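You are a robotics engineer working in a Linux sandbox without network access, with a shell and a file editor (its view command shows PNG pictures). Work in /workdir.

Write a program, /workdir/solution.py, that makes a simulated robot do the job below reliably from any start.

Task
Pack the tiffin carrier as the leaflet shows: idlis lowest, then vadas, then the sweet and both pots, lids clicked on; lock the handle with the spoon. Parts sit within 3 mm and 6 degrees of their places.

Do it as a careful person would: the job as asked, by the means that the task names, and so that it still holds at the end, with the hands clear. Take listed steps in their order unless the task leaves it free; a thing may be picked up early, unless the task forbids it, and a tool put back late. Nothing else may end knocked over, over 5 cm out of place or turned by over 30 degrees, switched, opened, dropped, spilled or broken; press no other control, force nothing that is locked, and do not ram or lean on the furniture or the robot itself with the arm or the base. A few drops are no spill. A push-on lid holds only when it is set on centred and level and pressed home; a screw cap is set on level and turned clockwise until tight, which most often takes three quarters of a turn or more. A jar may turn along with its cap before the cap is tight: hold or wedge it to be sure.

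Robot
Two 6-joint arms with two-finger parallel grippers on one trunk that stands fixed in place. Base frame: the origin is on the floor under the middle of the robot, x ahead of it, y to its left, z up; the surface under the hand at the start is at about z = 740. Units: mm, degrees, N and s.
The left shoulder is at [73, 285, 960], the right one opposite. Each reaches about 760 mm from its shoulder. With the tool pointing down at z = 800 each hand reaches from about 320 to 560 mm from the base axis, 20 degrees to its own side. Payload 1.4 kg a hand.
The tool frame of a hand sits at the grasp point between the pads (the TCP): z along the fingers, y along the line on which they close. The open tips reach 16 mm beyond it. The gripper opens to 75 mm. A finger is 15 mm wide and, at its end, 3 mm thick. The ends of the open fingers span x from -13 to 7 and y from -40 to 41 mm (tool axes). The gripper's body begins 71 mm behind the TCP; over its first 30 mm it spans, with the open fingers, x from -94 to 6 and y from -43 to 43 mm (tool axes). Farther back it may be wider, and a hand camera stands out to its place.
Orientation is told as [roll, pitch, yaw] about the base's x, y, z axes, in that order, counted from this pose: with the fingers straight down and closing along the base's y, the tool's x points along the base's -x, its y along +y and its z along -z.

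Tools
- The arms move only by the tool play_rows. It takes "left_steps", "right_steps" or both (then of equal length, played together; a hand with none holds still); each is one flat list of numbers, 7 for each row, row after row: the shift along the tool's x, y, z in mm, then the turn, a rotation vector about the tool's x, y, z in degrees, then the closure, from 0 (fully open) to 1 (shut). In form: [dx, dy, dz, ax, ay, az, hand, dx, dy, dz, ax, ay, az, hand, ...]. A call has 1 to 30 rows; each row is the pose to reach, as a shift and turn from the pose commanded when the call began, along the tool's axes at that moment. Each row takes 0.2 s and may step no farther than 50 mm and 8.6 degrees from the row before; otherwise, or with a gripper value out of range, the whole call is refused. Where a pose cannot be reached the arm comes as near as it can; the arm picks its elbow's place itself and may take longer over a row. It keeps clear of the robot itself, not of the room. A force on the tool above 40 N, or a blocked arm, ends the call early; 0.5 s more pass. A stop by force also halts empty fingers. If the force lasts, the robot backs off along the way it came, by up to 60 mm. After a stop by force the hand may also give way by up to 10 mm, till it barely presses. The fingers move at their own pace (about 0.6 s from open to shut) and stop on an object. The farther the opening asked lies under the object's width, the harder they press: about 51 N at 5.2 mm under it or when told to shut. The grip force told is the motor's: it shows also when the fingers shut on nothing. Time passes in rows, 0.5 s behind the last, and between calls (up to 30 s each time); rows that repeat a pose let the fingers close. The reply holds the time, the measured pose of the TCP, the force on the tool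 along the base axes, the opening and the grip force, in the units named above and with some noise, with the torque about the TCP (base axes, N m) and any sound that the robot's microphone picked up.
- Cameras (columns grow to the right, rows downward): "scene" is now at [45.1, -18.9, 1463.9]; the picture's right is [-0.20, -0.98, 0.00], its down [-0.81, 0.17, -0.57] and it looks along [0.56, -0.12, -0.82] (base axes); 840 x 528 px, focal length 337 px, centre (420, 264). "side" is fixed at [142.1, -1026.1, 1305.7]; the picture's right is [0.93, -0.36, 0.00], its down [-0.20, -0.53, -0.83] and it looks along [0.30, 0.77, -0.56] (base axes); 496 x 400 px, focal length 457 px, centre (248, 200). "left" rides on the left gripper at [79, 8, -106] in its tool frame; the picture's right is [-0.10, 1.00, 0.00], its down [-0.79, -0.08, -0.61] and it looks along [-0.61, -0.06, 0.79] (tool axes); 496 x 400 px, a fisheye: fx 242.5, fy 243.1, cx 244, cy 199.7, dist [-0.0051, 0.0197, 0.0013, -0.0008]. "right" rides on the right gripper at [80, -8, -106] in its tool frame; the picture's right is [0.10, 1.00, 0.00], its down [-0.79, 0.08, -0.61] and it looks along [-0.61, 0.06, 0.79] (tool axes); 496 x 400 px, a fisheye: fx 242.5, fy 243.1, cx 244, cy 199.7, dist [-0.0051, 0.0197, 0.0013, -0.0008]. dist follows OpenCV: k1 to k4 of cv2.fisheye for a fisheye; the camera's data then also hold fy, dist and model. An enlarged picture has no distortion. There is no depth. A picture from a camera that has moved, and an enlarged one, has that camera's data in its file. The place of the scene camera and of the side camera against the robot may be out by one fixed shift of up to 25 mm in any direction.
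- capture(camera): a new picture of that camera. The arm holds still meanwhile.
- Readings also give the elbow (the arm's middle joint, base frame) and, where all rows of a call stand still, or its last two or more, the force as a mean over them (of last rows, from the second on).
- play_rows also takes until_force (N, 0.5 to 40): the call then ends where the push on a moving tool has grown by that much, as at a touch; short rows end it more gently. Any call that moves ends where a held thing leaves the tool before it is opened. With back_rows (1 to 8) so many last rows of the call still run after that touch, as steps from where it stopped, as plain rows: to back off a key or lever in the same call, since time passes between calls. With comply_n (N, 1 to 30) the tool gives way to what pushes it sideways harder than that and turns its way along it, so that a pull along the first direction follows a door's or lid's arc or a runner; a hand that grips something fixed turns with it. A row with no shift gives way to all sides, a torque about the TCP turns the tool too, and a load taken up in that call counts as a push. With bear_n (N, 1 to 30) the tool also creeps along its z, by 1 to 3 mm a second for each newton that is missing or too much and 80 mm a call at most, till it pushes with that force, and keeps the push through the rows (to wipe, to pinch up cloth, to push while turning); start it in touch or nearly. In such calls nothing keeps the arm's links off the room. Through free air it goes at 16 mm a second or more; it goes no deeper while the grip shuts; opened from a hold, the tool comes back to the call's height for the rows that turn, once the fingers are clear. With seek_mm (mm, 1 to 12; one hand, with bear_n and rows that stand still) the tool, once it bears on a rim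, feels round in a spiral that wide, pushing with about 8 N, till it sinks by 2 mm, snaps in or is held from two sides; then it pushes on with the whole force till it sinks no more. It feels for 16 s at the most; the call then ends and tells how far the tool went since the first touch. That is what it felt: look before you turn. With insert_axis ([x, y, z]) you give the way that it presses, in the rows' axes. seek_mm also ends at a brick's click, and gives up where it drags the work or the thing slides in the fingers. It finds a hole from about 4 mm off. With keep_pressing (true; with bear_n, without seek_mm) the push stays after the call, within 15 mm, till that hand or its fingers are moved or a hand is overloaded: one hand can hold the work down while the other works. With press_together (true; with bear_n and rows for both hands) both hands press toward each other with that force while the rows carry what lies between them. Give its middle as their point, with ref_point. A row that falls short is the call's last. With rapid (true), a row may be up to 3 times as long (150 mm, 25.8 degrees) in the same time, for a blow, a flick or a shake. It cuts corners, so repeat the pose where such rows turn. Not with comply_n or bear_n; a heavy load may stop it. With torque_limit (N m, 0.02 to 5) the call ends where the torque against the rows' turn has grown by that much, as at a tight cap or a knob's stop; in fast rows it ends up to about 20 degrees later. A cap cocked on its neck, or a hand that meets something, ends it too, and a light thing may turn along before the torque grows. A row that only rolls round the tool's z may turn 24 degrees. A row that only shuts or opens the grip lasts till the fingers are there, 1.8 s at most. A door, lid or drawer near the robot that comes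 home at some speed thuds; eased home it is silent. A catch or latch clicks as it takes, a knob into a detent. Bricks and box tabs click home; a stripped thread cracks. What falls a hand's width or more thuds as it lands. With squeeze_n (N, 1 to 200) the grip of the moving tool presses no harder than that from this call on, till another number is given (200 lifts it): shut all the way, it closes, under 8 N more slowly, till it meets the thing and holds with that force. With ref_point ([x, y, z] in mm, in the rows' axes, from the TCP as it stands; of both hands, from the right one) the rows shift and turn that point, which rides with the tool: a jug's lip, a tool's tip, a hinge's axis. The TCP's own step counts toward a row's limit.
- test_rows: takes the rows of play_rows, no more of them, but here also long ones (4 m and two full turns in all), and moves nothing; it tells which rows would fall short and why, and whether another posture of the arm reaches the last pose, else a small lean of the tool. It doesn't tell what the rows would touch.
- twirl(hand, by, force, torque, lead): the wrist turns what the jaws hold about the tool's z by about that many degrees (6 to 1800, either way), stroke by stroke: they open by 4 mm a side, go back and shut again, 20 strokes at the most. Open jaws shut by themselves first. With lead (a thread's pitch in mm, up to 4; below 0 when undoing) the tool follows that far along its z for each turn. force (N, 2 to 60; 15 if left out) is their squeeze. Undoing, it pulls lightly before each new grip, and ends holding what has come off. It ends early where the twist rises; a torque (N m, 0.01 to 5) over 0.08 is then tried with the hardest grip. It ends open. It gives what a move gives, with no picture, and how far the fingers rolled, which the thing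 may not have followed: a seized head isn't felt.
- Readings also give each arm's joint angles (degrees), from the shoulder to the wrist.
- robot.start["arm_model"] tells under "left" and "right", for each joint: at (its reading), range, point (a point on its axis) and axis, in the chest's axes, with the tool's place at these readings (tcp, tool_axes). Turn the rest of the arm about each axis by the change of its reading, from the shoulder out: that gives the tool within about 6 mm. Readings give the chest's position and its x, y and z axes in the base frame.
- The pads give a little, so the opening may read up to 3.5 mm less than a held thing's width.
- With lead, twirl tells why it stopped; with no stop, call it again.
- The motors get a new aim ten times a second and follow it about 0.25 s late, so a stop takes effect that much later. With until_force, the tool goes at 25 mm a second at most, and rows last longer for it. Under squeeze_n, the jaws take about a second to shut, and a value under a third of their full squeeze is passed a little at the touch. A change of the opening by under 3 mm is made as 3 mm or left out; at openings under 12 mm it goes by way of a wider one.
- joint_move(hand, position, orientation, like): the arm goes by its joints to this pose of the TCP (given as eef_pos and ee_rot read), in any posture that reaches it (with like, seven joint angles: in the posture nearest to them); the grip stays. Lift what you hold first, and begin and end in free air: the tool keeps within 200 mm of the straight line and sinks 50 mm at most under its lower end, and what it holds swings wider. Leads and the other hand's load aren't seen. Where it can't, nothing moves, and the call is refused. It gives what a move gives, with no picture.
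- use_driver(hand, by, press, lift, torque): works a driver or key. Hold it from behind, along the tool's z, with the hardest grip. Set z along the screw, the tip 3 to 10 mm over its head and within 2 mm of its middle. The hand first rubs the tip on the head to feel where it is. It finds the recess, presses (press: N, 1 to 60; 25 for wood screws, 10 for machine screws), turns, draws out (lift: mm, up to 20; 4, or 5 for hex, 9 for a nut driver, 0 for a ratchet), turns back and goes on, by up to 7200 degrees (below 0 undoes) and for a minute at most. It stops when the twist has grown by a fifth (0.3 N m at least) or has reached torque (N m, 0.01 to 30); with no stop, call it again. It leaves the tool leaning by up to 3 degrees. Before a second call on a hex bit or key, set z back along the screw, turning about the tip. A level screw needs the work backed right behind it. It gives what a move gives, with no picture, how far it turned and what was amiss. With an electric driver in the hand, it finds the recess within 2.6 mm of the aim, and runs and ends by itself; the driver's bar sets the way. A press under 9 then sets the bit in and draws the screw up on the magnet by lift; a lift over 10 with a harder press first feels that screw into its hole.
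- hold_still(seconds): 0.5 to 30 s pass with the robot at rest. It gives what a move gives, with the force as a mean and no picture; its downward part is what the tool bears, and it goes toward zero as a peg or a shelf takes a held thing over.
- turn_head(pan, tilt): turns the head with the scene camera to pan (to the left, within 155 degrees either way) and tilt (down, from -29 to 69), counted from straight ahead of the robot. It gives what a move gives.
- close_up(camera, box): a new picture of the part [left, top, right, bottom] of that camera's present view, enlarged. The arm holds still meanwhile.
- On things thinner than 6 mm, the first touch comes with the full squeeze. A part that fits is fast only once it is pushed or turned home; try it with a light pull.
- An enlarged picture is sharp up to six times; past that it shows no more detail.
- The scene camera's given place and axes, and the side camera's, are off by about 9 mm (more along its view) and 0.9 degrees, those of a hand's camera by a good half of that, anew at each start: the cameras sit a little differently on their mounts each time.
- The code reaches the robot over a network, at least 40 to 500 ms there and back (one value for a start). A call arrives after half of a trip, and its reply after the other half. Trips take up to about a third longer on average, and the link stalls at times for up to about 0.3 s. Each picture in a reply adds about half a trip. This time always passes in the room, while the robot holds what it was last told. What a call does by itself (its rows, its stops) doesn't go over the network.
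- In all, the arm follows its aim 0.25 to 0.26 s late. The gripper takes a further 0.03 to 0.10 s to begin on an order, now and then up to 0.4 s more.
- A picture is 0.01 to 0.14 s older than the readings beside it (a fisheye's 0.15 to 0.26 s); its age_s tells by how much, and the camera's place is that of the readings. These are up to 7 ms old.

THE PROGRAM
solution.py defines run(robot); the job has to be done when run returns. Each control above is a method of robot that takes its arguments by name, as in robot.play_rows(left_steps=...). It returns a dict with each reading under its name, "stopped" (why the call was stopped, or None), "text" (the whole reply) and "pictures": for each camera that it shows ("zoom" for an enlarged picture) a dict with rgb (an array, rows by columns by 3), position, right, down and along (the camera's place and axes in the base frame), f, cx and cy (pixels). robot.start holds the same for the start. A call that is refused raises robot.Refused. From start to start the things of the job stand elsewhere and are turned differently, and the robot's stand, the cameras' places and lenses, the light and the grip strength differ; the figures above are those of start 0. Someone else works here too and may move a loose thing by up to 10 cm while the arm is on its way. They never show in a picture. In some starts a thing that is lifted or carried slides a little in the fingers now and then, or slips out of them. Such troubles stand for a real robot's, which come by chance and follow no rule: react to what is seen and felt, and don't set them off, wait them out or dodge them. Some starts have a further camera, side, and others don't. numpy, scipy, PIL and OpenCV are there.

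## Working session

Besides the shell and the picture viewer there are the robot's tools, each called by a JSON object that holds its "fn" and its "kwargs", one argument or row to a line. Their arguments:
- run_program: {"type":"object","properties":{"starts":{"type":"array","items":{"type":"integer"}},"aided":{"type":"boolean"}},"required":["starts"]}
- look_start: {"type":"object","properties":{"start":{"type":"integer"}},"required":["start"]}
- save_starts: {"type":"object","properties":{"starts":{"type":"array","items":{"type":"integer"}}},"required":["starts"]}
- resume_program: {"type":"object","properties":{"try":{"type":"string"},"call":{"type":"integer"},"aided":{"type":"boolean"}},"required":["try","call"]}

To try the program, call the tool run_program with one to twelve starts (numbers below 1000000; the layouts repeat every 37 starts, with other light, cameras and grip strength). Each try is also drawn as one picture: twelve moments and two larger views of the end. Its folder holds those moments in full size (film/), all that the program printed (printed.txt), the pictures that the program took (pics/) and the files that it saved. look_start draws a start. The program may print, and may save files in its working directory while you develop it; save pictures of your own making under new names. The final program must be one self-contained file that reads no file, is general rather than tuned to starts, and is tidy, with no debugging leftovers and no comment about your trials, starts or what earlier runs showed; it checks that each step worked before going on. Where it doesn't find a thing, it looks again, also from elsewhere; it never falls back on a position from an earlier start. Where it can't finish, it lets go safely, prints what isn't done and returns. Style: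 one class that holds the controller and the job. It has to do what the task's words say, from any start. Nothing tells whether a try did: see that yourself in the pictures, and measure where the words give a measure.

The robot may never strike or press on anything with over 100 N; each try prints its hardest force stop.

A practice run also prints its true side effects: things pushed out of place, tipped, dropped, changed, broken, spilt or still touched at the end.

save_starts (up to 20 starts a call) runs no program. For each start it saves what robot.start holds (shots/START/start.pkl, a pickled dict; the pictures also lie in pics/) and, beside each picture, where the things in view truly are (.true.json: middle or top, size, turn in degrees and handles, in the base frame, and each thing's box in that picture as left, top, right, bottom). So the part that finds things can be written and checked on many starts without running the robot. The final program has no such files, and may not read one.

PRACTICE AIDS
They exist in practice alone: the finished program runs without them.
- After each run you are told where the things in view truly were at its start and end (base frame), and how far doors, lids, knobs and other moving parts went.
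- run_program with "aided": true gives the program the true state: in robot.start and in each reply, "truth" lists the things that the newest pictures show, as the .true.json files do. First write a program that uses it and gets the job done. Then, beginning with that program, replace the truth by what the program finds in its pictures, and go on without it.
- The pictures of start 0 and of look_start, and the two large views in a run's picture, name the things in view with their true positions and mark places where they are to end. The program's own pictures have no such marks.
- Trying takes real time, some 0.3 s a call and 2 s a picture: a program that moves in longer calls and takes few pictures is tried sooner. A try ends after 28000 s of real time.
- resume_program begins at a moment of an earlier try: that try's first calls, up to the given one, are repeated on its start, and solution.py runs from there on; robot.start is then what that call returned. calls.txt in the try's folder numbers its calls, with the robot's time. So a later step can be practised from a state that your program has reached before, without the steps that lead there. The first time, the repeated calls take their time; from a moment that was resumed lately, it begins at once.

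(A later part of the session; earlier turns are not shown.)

```bash
cd /workdir; ls -la . src dev runs; wc -l src/*.py
```

```text
.:
total 44
drwxr-xr-x  9 agent agent 4096 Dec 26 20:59 .
drwxr-xr-x 22 root  root  4096 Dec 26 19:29 ..
drwxr-xr-x  3 agent agent 4096 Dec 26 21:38 dev
-rw-r--r--  1 agent agent  536 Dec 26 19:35 mont.py
drwxr-xr-x  4 agent agent 4096 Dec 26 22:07 old
drwxr-xr-x  2 agent agent 4096 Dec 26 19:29 pics
drwxr-xr-x 35 agent agent 4096 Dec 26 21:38 runs
drwxr-xr-x 22 agent agent 4096 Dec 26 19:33 shots
-rw-r--r--  1 agent agent 1595 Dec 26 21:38 solution.py
drwxr-xr-x  2 agent agent 4096 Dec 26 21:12 src
drwxr-xr-x  3 agent agent 4096 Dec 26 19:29 start0

dev:
total 6544
drwxr-xr-x 3 agent agent    4096 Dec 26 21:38 .
drwxr-xr-x 9 agent agent    4096 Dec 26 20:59 ..
drwxr-xr-x 2 agent agent    4096 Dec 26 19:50 __pycache__
-rw-r--r-- 1 agent agent    4377 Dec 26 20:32 batch.py
-rw-r--r-- 1 agent agent    2516 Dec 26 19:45 cal0.py
-rw-r--r-- 1 agent agent    1664 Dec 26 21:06 core.py
-rw-r--r-- 1 agent agent    1190 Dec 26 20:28 core0.py
-rw-r--r-- 1 agent agent    6970 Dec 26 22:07 debug.py
-rw-r--r-- 1 agent agent    2188 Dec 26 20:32 dim.json
-rw-r--r-- 1 agent agent    2206 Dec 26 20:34 dim2.json
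-rw-r--r-- 1 agent agent    2372 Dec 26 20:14 exp009.py
-rw-r--r-- 1 agent agent    2449 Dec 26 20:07 fitfinger.py
-rw-r--r-- 1 agent agent    1009 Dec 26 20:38 fric.py
-rw-r--r-- 1 agent agent     699 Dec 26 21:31 go.py
-rw-r--r-- 1 agent agent    5303 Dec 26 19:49 kin.py
-rw-r--r-- 1 agent agent    1607 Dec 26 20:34 kinfit.py
-rw-r--r-- 1 agent agent    2876 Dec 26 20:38 kinfit2.py
-rw-r--r-- 1 agent agent  149820 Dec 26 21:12 layout0.pkl
-rw-r--r-- 1 agent agent  149820 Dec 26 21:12 layout10.pkl
-rw-r--r-- 1 agent agent  149820 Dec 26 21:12 layout11.pkl
-rw-r--r-- 1 agent agent  149820 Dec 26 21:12 layout13.pkl
-rw-r--r-- 1 agent agent  149820 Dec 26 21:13 layout16.pkl
-rw-r--r-- 1 agent agent  149820 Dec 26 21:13 layout17.pkl
-rw-r--r-- 1 agent agent  149820 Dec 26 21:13 layout18.pkl
-rw-r--r-- 1 agent agent  149820 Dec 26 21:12 layout3.pkl
-rw-r--r-- 1 agent agent  149820 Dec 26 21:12 layout5.pkl
-rw-r--r-- 1 agent agent  149820 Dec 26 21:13 layout7.pkl
-rw-r--r-- 1 agent agent  149820 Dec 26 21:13 layout8.pkl
-rw-r--r-- 1 agent agent  149820 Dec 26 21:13 layout9.pkl
-rw-r--r-- 1 agent agent    1398 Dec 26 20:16 leaf.py
-rw-r--r-- 1 agent agent 4642273 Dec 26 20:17 leaflet.png
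-rw-r--r-- 1 agent agent    2329 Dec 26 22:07 mock.py
-rw-r--r-- 1 agent agent     741 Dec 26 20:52 ortho0.py
-rw-r--r-- 1 agent agent    2662 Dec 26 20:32 outl.py
-rw-r--r-- 1 agent agent    1407 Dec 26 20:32 over.py
-rw-r--r-- 1 agent agent   81401 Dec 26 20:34 poses.pkl
-rw-r--r-- 1 agent agent    3718 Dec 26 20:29 replay.py
-rw-r--r-- 1 agent agent     832 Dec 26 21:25 see.py
-rw-r--r-- 1 agent agent     761 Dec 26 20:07 shapes0.py
-rw-r--r-- 1 agent agent     771 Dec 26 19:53 show.py
-rw-r--r-- 1 agent agent    1363 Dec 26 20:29 solids0.py
-rw-r--r-- 1 agent agent    2833 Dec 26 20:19 study.py
-rw-r--r-- 1 agent agent     952 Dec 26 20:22 study2.py
-rw-r--r-- 1 agent agent    2132 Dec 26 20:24 study3.py
-rw-r--r-- 1 agent agent     800 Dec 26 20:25 study4.py
-rw-r--r-- 1 agent agent    1554 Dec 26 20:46 study5.py
-rw-r--r-- 1 agent agent     669 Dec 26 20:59 t_plan.py
-rw-r--r-- 1 agent agent    1442 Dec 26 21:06 t_rec.py
-rw-r--r-- 1 agent agent    1489 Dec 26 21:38 x1.py

runs:
total 140
drwxr-xr-x 35 agent agent 4096 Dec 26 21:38 .
drwxr-xr-x  9 agent agent 4096 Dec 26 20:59 ..
drwxr-xr-x  4 agent agent 4096 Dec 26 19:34 002_start0
drwxr-xr-x  4 agent agent 4096 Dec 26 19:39 003_start0
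drwxr-xr-x  4 agent agent 4096 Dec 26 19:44 004_start0
drwxr-xr-x  4 agent agent 4096 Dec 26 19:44 004_start37
drwxr-xr-x  4 agent agent 4096 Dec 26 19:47 005_start3
drwxr-xr-x  4 agent agent 4096 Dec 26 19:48 006_start3
drwxr-xr-x  4 agent agent 4096 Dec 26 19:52 007_start0
drwxr-xr-x  4 agent agent 4096 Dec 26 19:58 008_start1
drwxr-xr-x  4 agent agent 4096 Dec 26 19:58 008_start2
drwxr-xr-x  4 agent agent 4096 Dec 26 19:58 008_start4
drwxr-xr-x  4 agent agent 4096 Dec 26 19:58 008_start6
drwxr-xr-x  4 agent agent 4096 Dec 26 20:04 009_start1
drwxr-xr-x  4 agent agent 4096 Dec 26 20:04 009_start2
drwxr-xr-x  4 agent agent 4096 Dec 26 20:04 009_start4
drwxr-xr-x  4 agent agent 4096 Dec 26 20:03 009_start6
drwxr-xr-x  4 agent agent 4096 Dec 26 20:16 010_start0
drwxr-xr-x  4 agent agent 4096 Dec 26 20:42 011_start0
drwxr-xr-x  4 agent agent 4096 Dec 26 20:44 012_start0
drwxr-xr-x  4 agent agent 4096 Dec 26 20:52 013_start0
drwxr-xr-x  4 agent agent 4096 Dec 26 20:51 013_start10
drwxr-xr-x  4 agent agent 4096 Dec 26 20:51 013_start11
drwxr-xr-x  4 agent agent 4096 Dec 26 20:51 013_start13
drwxr-xr-x  4 agent agent 4096 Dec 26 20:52 013_start16
drwxr-xr-x  4 agent agent 4096 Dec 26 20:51 013_start17
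drwxr-xr-x  4 agent agent 4096 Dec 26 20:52 013_start18
drwxr-xr-x  4 agent agent 4096 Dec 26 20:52 013_start3
drwxr-xr-x  4 agent agent 4096 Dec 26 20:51 013_start5
drwxr-xr-x  4 agent agent 4096 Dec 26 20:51 013_start7
drwxr-xr-x  4 agent agent 4096 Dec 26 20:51 013_start8
drwxr-xr-x  4 agent agent 4096 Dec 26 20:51 013_start9
drwxr-xr-x  5 agent agent 4096 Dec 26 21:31 014_start0
drwxr-xr-x  5 agent agent 4096 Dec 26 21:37 015_start0
drwxr-xr-x  5 agent agent 4096 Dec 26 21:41 016_start0

src:
total 136
drwxr-xr-x 2 agent agent  4096 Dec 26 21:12 .
drwxr-xr-x 9 agent agent  4096 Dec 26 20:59 ..
-rw-r--r-- 1 agent agent  6408 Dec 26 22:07 a_geometry.py
-rw-r--r-- 1 agent agent  6463 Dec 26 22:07 b_shapes.py
-rw-r--r-- 1 agent agent  9320 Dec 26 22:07 c_parts.py
-rw-r--r-- 1 agent agent  8746 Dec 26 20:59 d_match.py
-rw-r--r-- 1 agent agent  5766 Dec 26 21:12 e_survey.py
-rw-r--r-- 1 agent agent  5255 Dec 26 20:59 f_world.py
-rw-r--r-- 1 agent agent 12916 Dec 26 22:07 g_control.py
-rw-r--r-- 1 agent agent 12864 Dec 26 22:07 h_look.py
-rw-r--r-- 1 agent agent 15209 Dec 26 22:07 i_carry.py
-rw-r--r-- 1 agent agent 22451 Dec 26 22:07 j_job.py
   183 src/a_geometry.py
   138 src/b_shapes.py
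   140 src/c_parts.py
   158 src/d_match.py
    98 src/e_survey.py
   124 src/f_world.py
   260 src/g_control.py
   222 src/h_look.py
   270 src/i_carry.py
   414 src/j_job.py
  2007 total
```

```bash
cd /workdir; cat src/a_geometry.py src/b_shapes.py src/c_parts.py
```

```text
"""Packs a three-tier tiffin carrier with two arms, in the order of its leaflet."""
from functools import partial
from itertools import product
from types import SimpleNamespace

import cv2
import numpy as np
from scipy import ndimage
from scipy.spatial import ConvexHull, cKDTree
from scipy.spatial.distance import cdist
from scipy.spatial.transform import Rotation

cv2.setNumThreads(1)

DEG = np.pi / 180
UP = np.array([0.0, 0.0, 1.0])


# ---------------------------------------------------------------- rigid motions (mm, degrees)

def turn(axis, angle):
    """Rotation matrix about coordinate axis 0, 1 or 2."""
    i, j = (axis + 1) % 3, (axis + 2) % 3
    R = np.eye(3)
    R[i, i] = R[j, j] = np.cos(angle * DEG)
    R[j, i] = np.sin(angle * DEG)
    R[i, j] = -R[j, i]
    return R


def pose(position=(0, 0, 0), rotation=None, yaw=0.0):
    T = np.eye(4)
    T[:3, :3] = turn(2, yaw) if rotation is None else rotation
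    T[:3, 3] = position
    return T


def inverse(T):
    return pose(-T[:3, :3].T @ T[:3, 3], T[:3, :3].T)


def moved(T, points):
    return np.asarray(points, float) @ T[:3, :3].T + T[:3, 3]


def shifted(T, by):
    return pose(T[:3, 3] + by, T[:3, :3])


def from_vector(v):
    return pose(v[:3], cv2.Rodrigues(np.asarray(v[3:6], float) * DEG)[0])


def to_vector(T):
    return np.r_[T[:3, 3], Rotation.from_matrix(T[:3, :3]).as_rotvec(degrees=True)]


def twists(T):
    """Columns: what small shifts and turns along T's own axes are in the outer frame."""
    R, (x, y, z) = T[:3, :3], T[:3, 3]
    A = np.zeros((6, 6))
    A[:3, :3] = A[3:, 3:] = R
    A[:3, 3:] = np.array([[0, -z, y], [z, 0, -x], [-y, x, 0]]) @ R * DEG
    return A


def unit(v):
    v = np.asarray(v, float)
    return v / np.maximum(np.linalg.norm(v, axis=-1, keepdims=True), 1e-9)


def heading(v):
    return np.arctan2(v[1], v[0]) / DEG


def along(angle):
    return np.array([np.cos(angle * DEG), np.sin(angle * DEG), 0.0])


def wrap(angle, period=360.0):
    return (angle + period / 2) % period - period / 2


def lean(T):
    return np.arccos(np.clip(T[2, 2], -1, 1)) / DEG


# ---------------------------------------------------------------- an arm, counted from its shoulder

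HANDS = ("left", "right")
SHOULDER = {"left": np.array([60.0, 300.0, 960.0]), "right": np.array([60.0, -300.0, 960.0])}
SHOULDER_OUT, UPPER_ARM, FOREARM, WRIST_LINK, FOREARM_BEND = 20.0, 264.0, 252.25, 74.0, 13.76
WRIST_TO_TCP = np.array([44.0, 0.0, 166.3])
TOOL_DOWN = np.diag([-1.0, 1.0, -1.0])
FULL_GAP = 75.0
# Joints: swing, shoulder, elbow, wrist pitch, wrist side tilt, roll.
JOINT_LOW = np.array([-140.0, -88.0, FOREARM_BEND + 4, -88.0, -88.0, -118.0])
JOINT_HIGH = np.array([140.0, 118.0, 175.0, 88.0, 88.0, 118.0])


def arm_chain(q):
    """The tool's pose, a point on each joint's axis, and the axes."""
    out, side = along(q[0]), along(q[0] + 90)
    rises = np.array([90 - q[1], 90 + FOREARM_BEND - q[1] - q[2], 90 - q[1] - q[2] - q[3]]) * DEG
    points = [0 * out, SHOULDER_OUT * out]
    for length, rise in zip((UPPER_ARM, FOREARM, WRIST_LINK), rises):
        points.append(points[-1] + length * (np.cos(rise) * out + np.sin(rise) * UP))
    link = turn(2, q[0]) @ turn(1, q[1] + q[2] + q[3] - 180)
    R = link @ turn(0, q[4]) @ TOOL_DOWN @ turn(2, q[5])
    return (pose(points[-1] + R @ WRIST_TO_TCP, R), np.array(points + points[-1:]),
            np.array([UP, side, side, side, link[:, 0], R[:, 2]]))


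def joints_for(T):
    """Joint angles for a tool pose; beyond reach the elbow's angle comes out below its range."""
    wrist = T[:3, 3] - T[:3, :3] @ WRIST_TO_TCP
    swing = heading(wrist)
    R = turn(2, -swing) @ T[:3, :3]
    tilt, side = np.arctan2(R[0, 2], -R[2, 2]) / DEG, np.arcsin(np.clip(R[1, 2], -1, 1)) / DEG
    roll = heading((turn(1, -tilt) @ turn(0, side) @ TOOL_DOWN).T @ R[:, 0])
    out = np.hypot(*wrist[:2]) - SHOULDER_OUT - WRIST_LINK * np.sin(tilt * DEG)
    up = wrist[2] + WRIST_LINK * np.cos(tilt * DEG)
    cosine = (out ** 2 + up ** 2 - UPPER_ARM ** 2 - FOREARM ** 2) / (2 * UPPER_ARM * FOREARM)
    bend = np.arccos(np.clip(cosine, -1, 1))
    shoulder = 90 - (np.arctan2(up, out) + np.arctan2(
        FOREARM * np.sin(bend), UPPER_ARM + FOREARM * np.cos(bend))) / DEG
    elbow = bend / DEG + FOREARM_BEND
    return np.array([swing, shoulder, elbow, 180 - tilt - shoulder - elbow, side, roll])


def joint_margin(q):
    return min((q - JOINT_LOW).min(), (JOINT_HIGH - q).min())


def aimed(yaw, tilt, side=0.0):
    """Tool axes: the fingers tilted from straight down toward the heading yaw, and sideways."""
    return turn(2, yaw) @ turn(1, -tilt) @ turn(0, side) @ TOOL_DOWN


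def to_polar(T):
    """A tool pose as azimuth, radius, height, yaw against the azimuth, tilt and side tilt."""
    R, azimuth = T[:3, :3] @ TOOL_DOWN, heading(T[:3, 3])
    return np.array([azimuth, np.hypot(*T[:2, 3]), T[2, 3], wrap(heading(R[:, 0]) - azimuth),
                     np.arcsin(R[2, 0]) / DEG, np.arctan2(R[2, 1], R[2, 2]) / DEG])


def from_polar(v):
    return pose(v[1] * along(v[0]) + v[2] * UP, aimed(v[0] + v[3], v[4], v[5]))


def steps_between(A, B, shift, angle):
    """How many steps of at most this shift and angle lead from one pose to another."""
    way = to_vector(inverse(A) @ B)
    return int(np.ceil(max(np.linalg.norm(way[:3]) / shift, np.linalg.norm(way[3:]) / angle, 1e-3)))


def blend(A, B, share):
    way = to_vector(inverse(A) @ B)
    return A @ from_vector(share * way)


# ---------------------------------------------------------------- cameras

def camera_pose(picture):
    return pose(picture["position"], np.c_[picture["right"], picture["down"], picture["along"]])


def project(lens, points):
    """Pixels of points given in the camera's axes."""
    p = np.atleast_2d(points)
    if lens.get("model") == "fisheye":
        radius = np.maximum(np.hypot(p[:, 0], p[:, 1]), 1e-9)
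        angle = np.arctan2(radius, p[:, 2])
        scale = angle * np.polyval(np.r_[lens["dist"][::-1], 1], angle ** 2) / radius
    else:
        scale = 1 / np.maximum(p[:, 2], 1e-3)
    return p[:, :2] * scale[:, None] * [lens["f"], lens.get("fy", lens["f"])] + [lens["cx"], lens["cy"]]


def sample(image, pixels):
    """Bilinear look-up at an (n, m, 2) array of pixel positions."""
    return cv2.remap(image, (pixels - 0.5).astype(np.float32), None, cv2.INTER_LINEAR,
                     borderMode=cv2.BORDER_REPLICATE)


# ---------------------------------------------------------------- shapes
# A part's origin lies under its middle. Its outline is what the cameras match: fixed edges, and
# convex "bodies" whose silhouette depends on the view. Its solids are what hides and collides.

# Colour directions in which a thing stands out against what lies round it.
BRIGHT, DARK, BLUE, ORANGE, YELLOW, EITHER = map(np.array, (
    (0.1, 0.4, 0.5), (-0.6, -0.3, -0.1), (-0.6, 0.0, 0.6), (0.8, -0.5, -0.3), (0.5, 0.6, -0.6), (0.0, 0.0, 0.0)))


def circle(radius, z, count=40, centre=(0, 0), stretch=1.0):
    angles = np.arange(count) * 2 * np.pi / count
    return np.c_[centre[0] + stretch * radius * np.cos(angles), centre[1] + radius * np.sin(angles),
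                 np.full(count, float(z))]


def lathe(profile, count=40):
    return np.vstack([circle(radius, z, count) for radius, z in profile])


def cushion(radius, height, shoulder):
    """Profile of a round cake; shoulder is the share of the radius that curves."""
    angles = np.linspace(-1, 1, 13) * np.pi / 2
    return list(zip(radius * (1 - shoulder + shoulder * np.cos(angles)), height / 2 * (1 + np.sin(angles))))


def box(xs, ys, zs):
    return np.array(list(product(xs, ys, zs)), float)


def rectangle(x0, x1, y0, y1, z):
    return np.array([[x0, y0, z], [x1, y0, z], [x1, y1, z], [x0, y1, z]], float)


def face(corners, tone=BRIGHT, normal=UP, hole=False, skip=(), weight=1.0):
    """Edges round a flat convex face, as rows: start, end, outward, facing, tone, weight."""
    corners = np.asarray(corners, float)
    ends = np.roll(corners, -1, axis=0)
    outward = unit(np.cross(ends - corners, normal))
    outward *= np.sign(((corners - corners.mean(0)) * outward).sum(1))[:, None] * (-1 if hole else 1)
    rows = np.c_[corners, ends, outward, np.tile(np.r_[normal, tone, weight], (len(corners), 1))]
    return np.delete(rows, list(skip), axis=0)


def half_turned(rows):
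    """Points or edges, turned by half a turn about z."""
    signs = np.r_[np.tile([-1, -1, 1], 4), 1, 1, 1, 1]
    return rows * signs[:rows.shape[1]]


def both_ends(items):
    return items + [half_turned(item) for item in items]


def wall(inner, outer, z0, z1, count=20):
    rings = [circle(r, z, count) for r in (inner, outer) for z in (z0, z1)]
    return [np.array([ring[(i + k) % count] for ring in rings for k in (0, 1)]) for i in range(count)]


def planes_of(corners, count=22):
    """A convex solid as a fixed number of half-spaces."""
    planes = np.unique(ConvexHull(corners).equations.round(3), axis=0)
    return np.resize(planes, (max(count, len(planes)), 4))


def skin_of(corners, step=4.0):
    """Points all over a convex solid's surface."""
    points = []
    for a, b, c in corners[ConvexHull(corners).simplices]:
        n = int(max(np.linalg.norm(b - a), np.linalg.norm(c - a), np.linalg.norm(c - b)) / step) + 1
        u, v = np.tril_indices(n + 1)
        points.append(a + np.outer(u - v, b - a) / n + np.outer(v, c - a) / n)
    points = np.vstack([corners] + points)
    return points[np.unique((points / (0.6 * step)).round(), axis=0, return_index=True)[1]]


def moved_planes(T, planes):
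    normals = planes[..., :3] @ T[:3, :3].T
    return np.concatenate([normals, (planes[..., 3] - normals @ T[:3, 3])[..., None]], -1)


# ---------------------------------------------------------------- the gripper, in the tool's axes
# One finger is given with its pad at y = 0; the other is its mirror image.

FINGER_SECTIONS = [box((back, 6.5), (0, thick), (z,)) for z, back, thick in (
    (15, -5.4, 2.8), (-11.6, -28.8, 7.6), (-26, -41, 13.6), (-40, -57, 19.5), (-50, -95, 22.5), (-68, -95, 24))]
FINGER = [np.vstack(pair) for pair in zip(FINGER_SECTIONS, FINGER_SECTIONS[1:])]
PALM = [box((-94, 6), (-43, 43), (-68, -84)), box((-94, -72), (-20, 20), (-83, -105)),
        np.vstack([circle(29, z, 12, (-44, 0)) for z in (-83, -205)])]
CAMERA_ARM = [box((-16, 75), (-12, 12), (-125, -108)), box((68, 106), (-22, 22), (-136, -98))]
FINGER_PLANES, PALM_PLANES = (np.array([planes_of(solid) for solid in solids]) for solids in (FINGER, PALM))
MIRROR = np.array([1, -1, 1])


def gripper_planes(gap):
    finger = moved_planes(pose((0, gap / 2, 0)), FINGER_PLANES)
    return np.concatenate([finger, finger * np.r_[MIRROR, 1], PALM_PLANES])


def gripper_corners(gap):
    finger = np.vstack(FINGER_SECTIONS) + [0, gap / 2, 0]
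    return np.vstack([finger, finger * MIRROR] + PALM + CAMERA_ARM)


def finger_outline(gap):
    """The edges of the fingers that their own camera sees sharply."""
    tip, knee, root = [5.25, 2.79, 14.04], [5.31, 7.64, -13.2], [5.19, 22.3, -48.17]
    pad, corner, back = [4.47, 0.25, 14.84], [-8.26, -0.28, 11.44], [-42.4, 1.54, -26.94]
    rows = np.array([np.r_[a, b, outward, 0, 0, 0, DARK, 1] for a, b, outward in (
        (tip, knee, (0, 1, 0)), (knee, root, (0, 1, 0)), (pad, corner, (0, -1, 0)), (corner, back, (0, -1, 0)),
        (tip, pad, UP))])
    rows[:, [1, 4]] += gap / 2
    return SimpleNamespace(edges=np.vstack([rows, rows * np.r_[np.tile(MIRROR, 4), 1, 1, 1, 1]]), bodies=[], growth=0.1)


class DistanceField:
    """How far points are from a set of convex solids, up to a range."""
    RANGE = 40.0

    def __init__(self, solids, step):
        corners = np.vstack(solids)
        self.low, self.high, self.step = corners.min(0) - self.RANGE, corners.max(0) + self.RANGE, step
        grid = np.stack(np.meshgrid(*map(np.arange, self.low, self.high + step, [step] * 3), indexing="ij"), -1)
        planes = np.array([planes_of(solid) for solid in solids])
        flat = np.array([(planes[..., :3] @ layer.reshape(-1, 3).T + planes[..., 3:]).max(1).min(0)
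                         for layer in grid]).reshape(grid.shape[:3])
        self.values = np.where(flat > 0, np.maximum(flat, (ndimage.distance_transform_edt(flat > 0) - 1) * step), flat)

    def nearest(self, points):
        points = points[((points > self.low) & (points < self.high)).all(1)]
        return ndimage.map_coordinates(self.values, ((points - self.low) / self.step).T, order=1).min(initial=self.RANGE)


GRIPPER_SKIN = np.vstack([skin_of(solid, 12) for solid in PALM + CAMERA_ARM + [
    np.vstack(FINGER_SECTIONS[::3]) * [1, side, 1] + [0, side * FULL_GAP / 4, 0] for side in (-1, 1)]])
BALL = unit([point for point in box(*[np.linspace(-1, 1, 5)] * 3) if np.abs(point).max() == 1])
FINGERTIPS = np.vstack([skin_of(FINGER[0], 1.5) * side for side in (1, MIRROR)])


# ---------------------------------------------------------------- the parts of the carrier and the things round it

TABLE = 740.0
TIN_HEIGHT, TIN_PITCH, TIN_FLOOR, BASE_FLOOR = 52.0, 46.0, 2.5, 4.0
UPRIGHT_X, UPRIGHT_TOP = 61.0, 186.0
CAP_SEAT, LID_SEAT, HANDLE_SEAT, SPOON_SEAT = 22.0, 142.0, 166.0, 168.5
SOFT = 6.0  # newtons that food may be squeezed with
SPOON_HOME, SPOON_TIP, SPOON_NECK = 18.6, 97.0, -53.0
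# Places in a tin, whose x runs from upright to upright.
BACK, FRONT_LEFT, FRONT_RIGHT = np.array([[0, 30, TIN_FLOOR], [-26, -15, TIN_FLOOR], [26, -15, TIN_FLOOR]])


def marked(colour, height, *patches, yaws=(0,), ignored=(), inland=12):
    """What a thing shows from above: patches of a colour at a height, to be tried at these turns."""
    return SimpleNamespace(colour=colour, height=height, patches=patches, yaws=yaws, ignored=ignored, inland=inland)


def part(solids, mark, count=1, period=0, edges=(), bodies=(), skin=None, grips=(), width=0.0, opening=0.0,
         least_gap=None, squeeze=40.0, growth=0.35, pinch=None):
    """period: degrees after which it looks the same (0: round). width, opening and squeeze belong to its grips."""
    corners = np.vstack(solids)
    if pinch is not None:
        grips = [pinch.grip(tilt, side, 0) for tilt in (0, 10, 18, 26, 32, 38, 44, 50, 54)
                 for side in range(-pinch.side, pinch.side + 1, 4)]
    skin = np.vstack([skin_of(solid) for solid in solids]) if skin is None else skin
    return SimpleNamespace(
        planes=np.array([planes_of(solid) for solid in solids]), mark=mark, count=count, period=period,
        edges=np.vstack(list(edges) + [np.zeros((0, 16))]), bodies=bodies, skin=skin, grips=list(grips),
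        width=width, least_gap=width - 7 if least_gap is None else least_gap, opening=opening,
        squeeze=squeeze, growth=growth, pinch=pinch, height=corners[:, 2].max(),
        radius=np.hypot(*corners[:, :2].T).max(), breadth=corners[:, 1].max(),
        spun=period and len(mark.yaws) == 1,
        footprint=corners[ConvexHull(corners[:, :2]).vertices] * [1, 1, 0])


def grip(point, pad, yaw, tilt, side=0.0):
    """The tool's pose that brings the pads' point (x, z) to a point of a part."""
    R = aimed(yaw, tilt, side)
    return pose(point - R @ [pad[0], 0, pad[1]], R)


def pinched(height, pad, play, side=0):
    """How a round thing is held: at a height, by a point of the pads give or take, and how far askew at most."""
    return SimpleNamespace(play=play, side=side,
                           grip=lambda tilt, askew, off: grip(height * UP, (pad[0] + off, pad[1]), 0, tilt, askew))


def frame_shape():
    inner, outer, half, head, shoulder = UPRIGHT_X - 1.35, UPRIGHT_X + 1.35, 8.6, 4.9, 179.4
    upright = np.vstack([box((inner, outer), (-half, half), (8, shoulder)), box((inner, outer), (-head, head), (UPRIGHT_TOP,))])
    top = [face(rectangle(inner, outer, -head, head, UPRIGHT_TOP), skip=[0, 2], weight=3)]
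    for sign, x in ((-1, inner), (1, outer)):
        slope = [[inner, sign * head, UPRIGHT_TOP], [outer, sign * head, UPRIGHT_TOP],
                 [outer, sign * half, shoulder], [inner, sign * half, shoulder]]
        eye = [[x, -5.1, 170.7], [x, 5.1, 170.7], [x, 5.1, 177.1], [x, -5.1, 177.1]]
        top += [face(slope, EITHER, unit([0, sign * (UPRIGHT_TOP - shoulder), half - head]), skip=[0, 2], weight=2),
                face(eye, EITHER, np.array([sign, 0, 0]), weight=2)]
    return part(both_ends([upright]) + [lathe([(62, 0), (62, 2)], 20)], marked("steel", 4, circle(61, 0)), period=180,
                edges=[face(circle(62.6, 3.6))] + both_ends(top), bodies=[(b, EITHER, 0.4) for b in both_ends([upright])],
                skin=np.vstack([skin_of(b) for b in both_ends([upright])] + [circle(62.6, 4, 60)]),
                grips=[grip(np.array([UPRIGHT_X, 0, 165]), (-3, 2), yaw, tilt)
                       for yaw in (90, -90, 0, 180) for tilt in (0, 15, 30, 42, 54)],
                width=17, least_gap=-1, opening=42)


def tin_shape():
    lugs = both_ends([box((57, 67), (y - 1.5, y + 1.5), (30, 43)) for y in (-11.35, 11.35)])
    tops = both_ends([face(rectangle(60, 67.2, y - 1.6, y + 1.6, 43), skip=[3], weight=2) for y in (-11.35, 11.35)])
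    rings = [circle(56.9, z, 110 if z > 45 else 60) for z in (TIN_HEIGHT, 42, 31, 20, 8)]
    return part(wall(56.5, 57, 0, 50) + [lathe([(56, 0), (56, 1)], 20)], marked("steel", TIN_HEIGHT, circle(56, 0)), count=3, period=180, edges=tops,
                bodies=[(lathe([(57.75, 49.6), (57.45, TIN_HEIGHT)]), BRIGHT, 1)],
                skin=np.vstack(rings + [skin_of(lug, 6) for lug in lugs]),
                grips=[grip(57 * along(at) + TIN_HEIGHT * UP, (-8, -7), at + way, tilt)
                       for at in (40, 55, 70, 80, 90, 100, 110, 125, 140) for way in (90, -90)
                       for tilt in (0, 12, 22, 32, 42, 52, 60)],
                width=3, least_gap=-1, opening=26)


def handle_shape():
    bar = lathe([(6.1, -45.7), (7.1, -44.2), (7.1, 44.2), (6.1, 45.7)], 16)[:, ::-1] + 42 * UP
    slot = face(rectangle(UPRIGHT_X - 2.5, UPRIGHT_X + 2.5, -9.4, 9.4, 4.6), hole=True, weight=2)
    return part([box((-69, 69), (-13.7, 13.7), (0, 3)), lathe([(7, -46), (7, 46)], 12)[:, ::-1] + 42 * UP],
                marked("black", 42, rectangle(-44, 44, -6, 6, 0), yaws=range(0, 180, 5)), period=180,
                edges=[face(rectangle(-69.1, 69.1, -13.8, 13.8, 4.6))] + both_ends([slot]), bodies=[(bar, DARK, 0.7)],
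                grips=[grip(42 * UP, (-2, 5), 0, tilt, side) for tilt in (0, 10, 20, 30, 40) for side in (0, -15, 15)],
                width=14, opening=40)


def spoon_shape():
    stem = np.array([[SPOON_NECK, -4.1], [91, -4.1], [SPOON_TIP, -2], [SPOON_TIP, 2], [91, 4.1], [SPOON_NECK, 4.1]])
    bowl = np.vstack([circle(15 * np.cos(a), 5.9 + 1.7 * np.sin(a), 32, (-74.8, 0), 22 / 15) for a in (-0.8, 0, 0.8)])
    return part([box((SPOON_NECK, SPOON_TIP), (-4, 4), (3, 5)), np.vstack([circle(14, z, 16, (-75, 0), 1.5) for z in (2, 5)])],
                marked("steel", 16, np.c_[stem, np.zeros(6)], circle(14, 0, 16, (-75, 0), 1.5), yaws=range(0, 360, 5)),
                period=360,
                edges=[face(np.c_[stem, np.full(6, 5.4)], skip=[5])], bodies=[(bowl, BRIGHT, 0.7)],
                grips=[grip(np.array([-25, 0, 3.5]), (1, 13), yaw, tilt) for yaw in (0, 180) for tilt in (0, 10, 20, 30)],
                width=8, opening=30)


def cake_shape(radius, height, shoulder, colour, tone):
    return part([lathe([(radius - 3, 3), (radius - 3, height - 4)], 16)], marked(colour, height / 2, circle(radius - 3, 0)),
                count=3, bodies=[(lathe(cushion(radius, height, shoulder)), tone, 1)],
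                skin=lathe(cushion(radius, height, shoulder)[4::2], 32),
                pinch=pinched(11, (1.5, 12.5), 1.5, 8), width=47.2, opening=64, squeeze=SOFT, growth=0.4)


def leaflet_shape():
    sheet = np.vstack([box((0, 8), (-215, 215), (0,)), box((150, 200), (-215, 215), (0, 265))])
    foot = marked("steel", 0, rectangle(0, 50, -213, 213, 0), yaws=range(-60, 61, 4),
                  ignored=[rectangle(40, 90, -250, 250, 0)], inland=60)
    return part([sheet], foot, period=360, skin=skin_of(sheet, 14))


SHAPES = {
    "frame": frame_shape(), "tin": tin_shape(), "handle": handle_shape(), "spoon": spoon_shape(),
    "idli": cake_shape(23.8, 23, 0.54, "steel", BRIGHT), "vada": cake_shape(23.8, 21, 0.48, "fried", ORANGE),
    "lid": part([lathe([(57, 0), (57, 6)], 20), lathe([(10, 6), (10, 23)], 12)], marked("steel", 8, circle(57, 0)),
                edges=[face(circle(58.3, 7.5)), face(circle(11.1, 23.7, 16), EITHER)],
                skin=np.vstack([circle(r, 7.5, int(r * 1.4)) for r in (58, 45, 32, 20)] + [lathe([(11, 15), (11, 24)], 16)]),
                pinch=pinched(16.5, (1, 11), 0), width=22, opening=48),
    "pot": part([lathe([(20, 0), (20, 28)], 16)], marked("chutney", 26, circle(16, 0)), count=2,
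                edges=[face(circle(21.6, 29.6))], skin=lathe([(21, 10), (21, 20), (21, 30)], 32),
                pinch=pinched(23, (0, 10), 4.5), width=42, opening=60, squeeze=12),
    "cap": part([lathe([(22, 0), (22, 9)], 16)], marked("blue", 8, circle(21, 0)), count=2,
                bodies=[(lathe([(23.7, 0), (23.7, 9.7), (22.9, 10.5)]), BLUE, 1)],
                skin=np.vstack([lathe([(23.3, 1), (23.3, 10)], 32), circle(12, 10, 12)]),
                pinch=pinched(5.5, (1.5, 13), 3), width=46, opening=64, squeeze=8),
    "laddoo": part([lathe([(19, 3), (19, 27)], 16)], marked("orange", 26, circle(16, 0)),
                   bodies=[(lathe([(19.5, 14), (20, 19), (19.3, 25.5), (14.5, 30.5), (8, 35.5)]), YELLOW, 1)],
                   skin=lathe([(21, 6), (23.5, 16), (19.5, 25), (10, 35)], 32),
                   pinch=pinched(16, (1, 10.5), 2.5), width=46.8, opening=64, squeeze=SOFT, growth=0.5),
    "tray": part([box((-88, 88), (-130, 130), (0, 2))], marked("green", 8, rectangle(-86, 86, -128, 128, 0), yaws=range(0, 180, 5)),
                 period=180,
                 skin=np.vstack([skin_of(box(xs, ys, (10, 11)), 8) for xs, ys in (
                     ((-88, -84), (-130, 130)), ((84, 88), (-130, 130)), ((-88, 88), (-130, -126)), ((-88, 88), (126, 130)))])),
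    "rest": part([box((-62, 62), (-17, 17), (0, 5))], None, count=0),
    "leaflet": leaflet_shape(),
}
```

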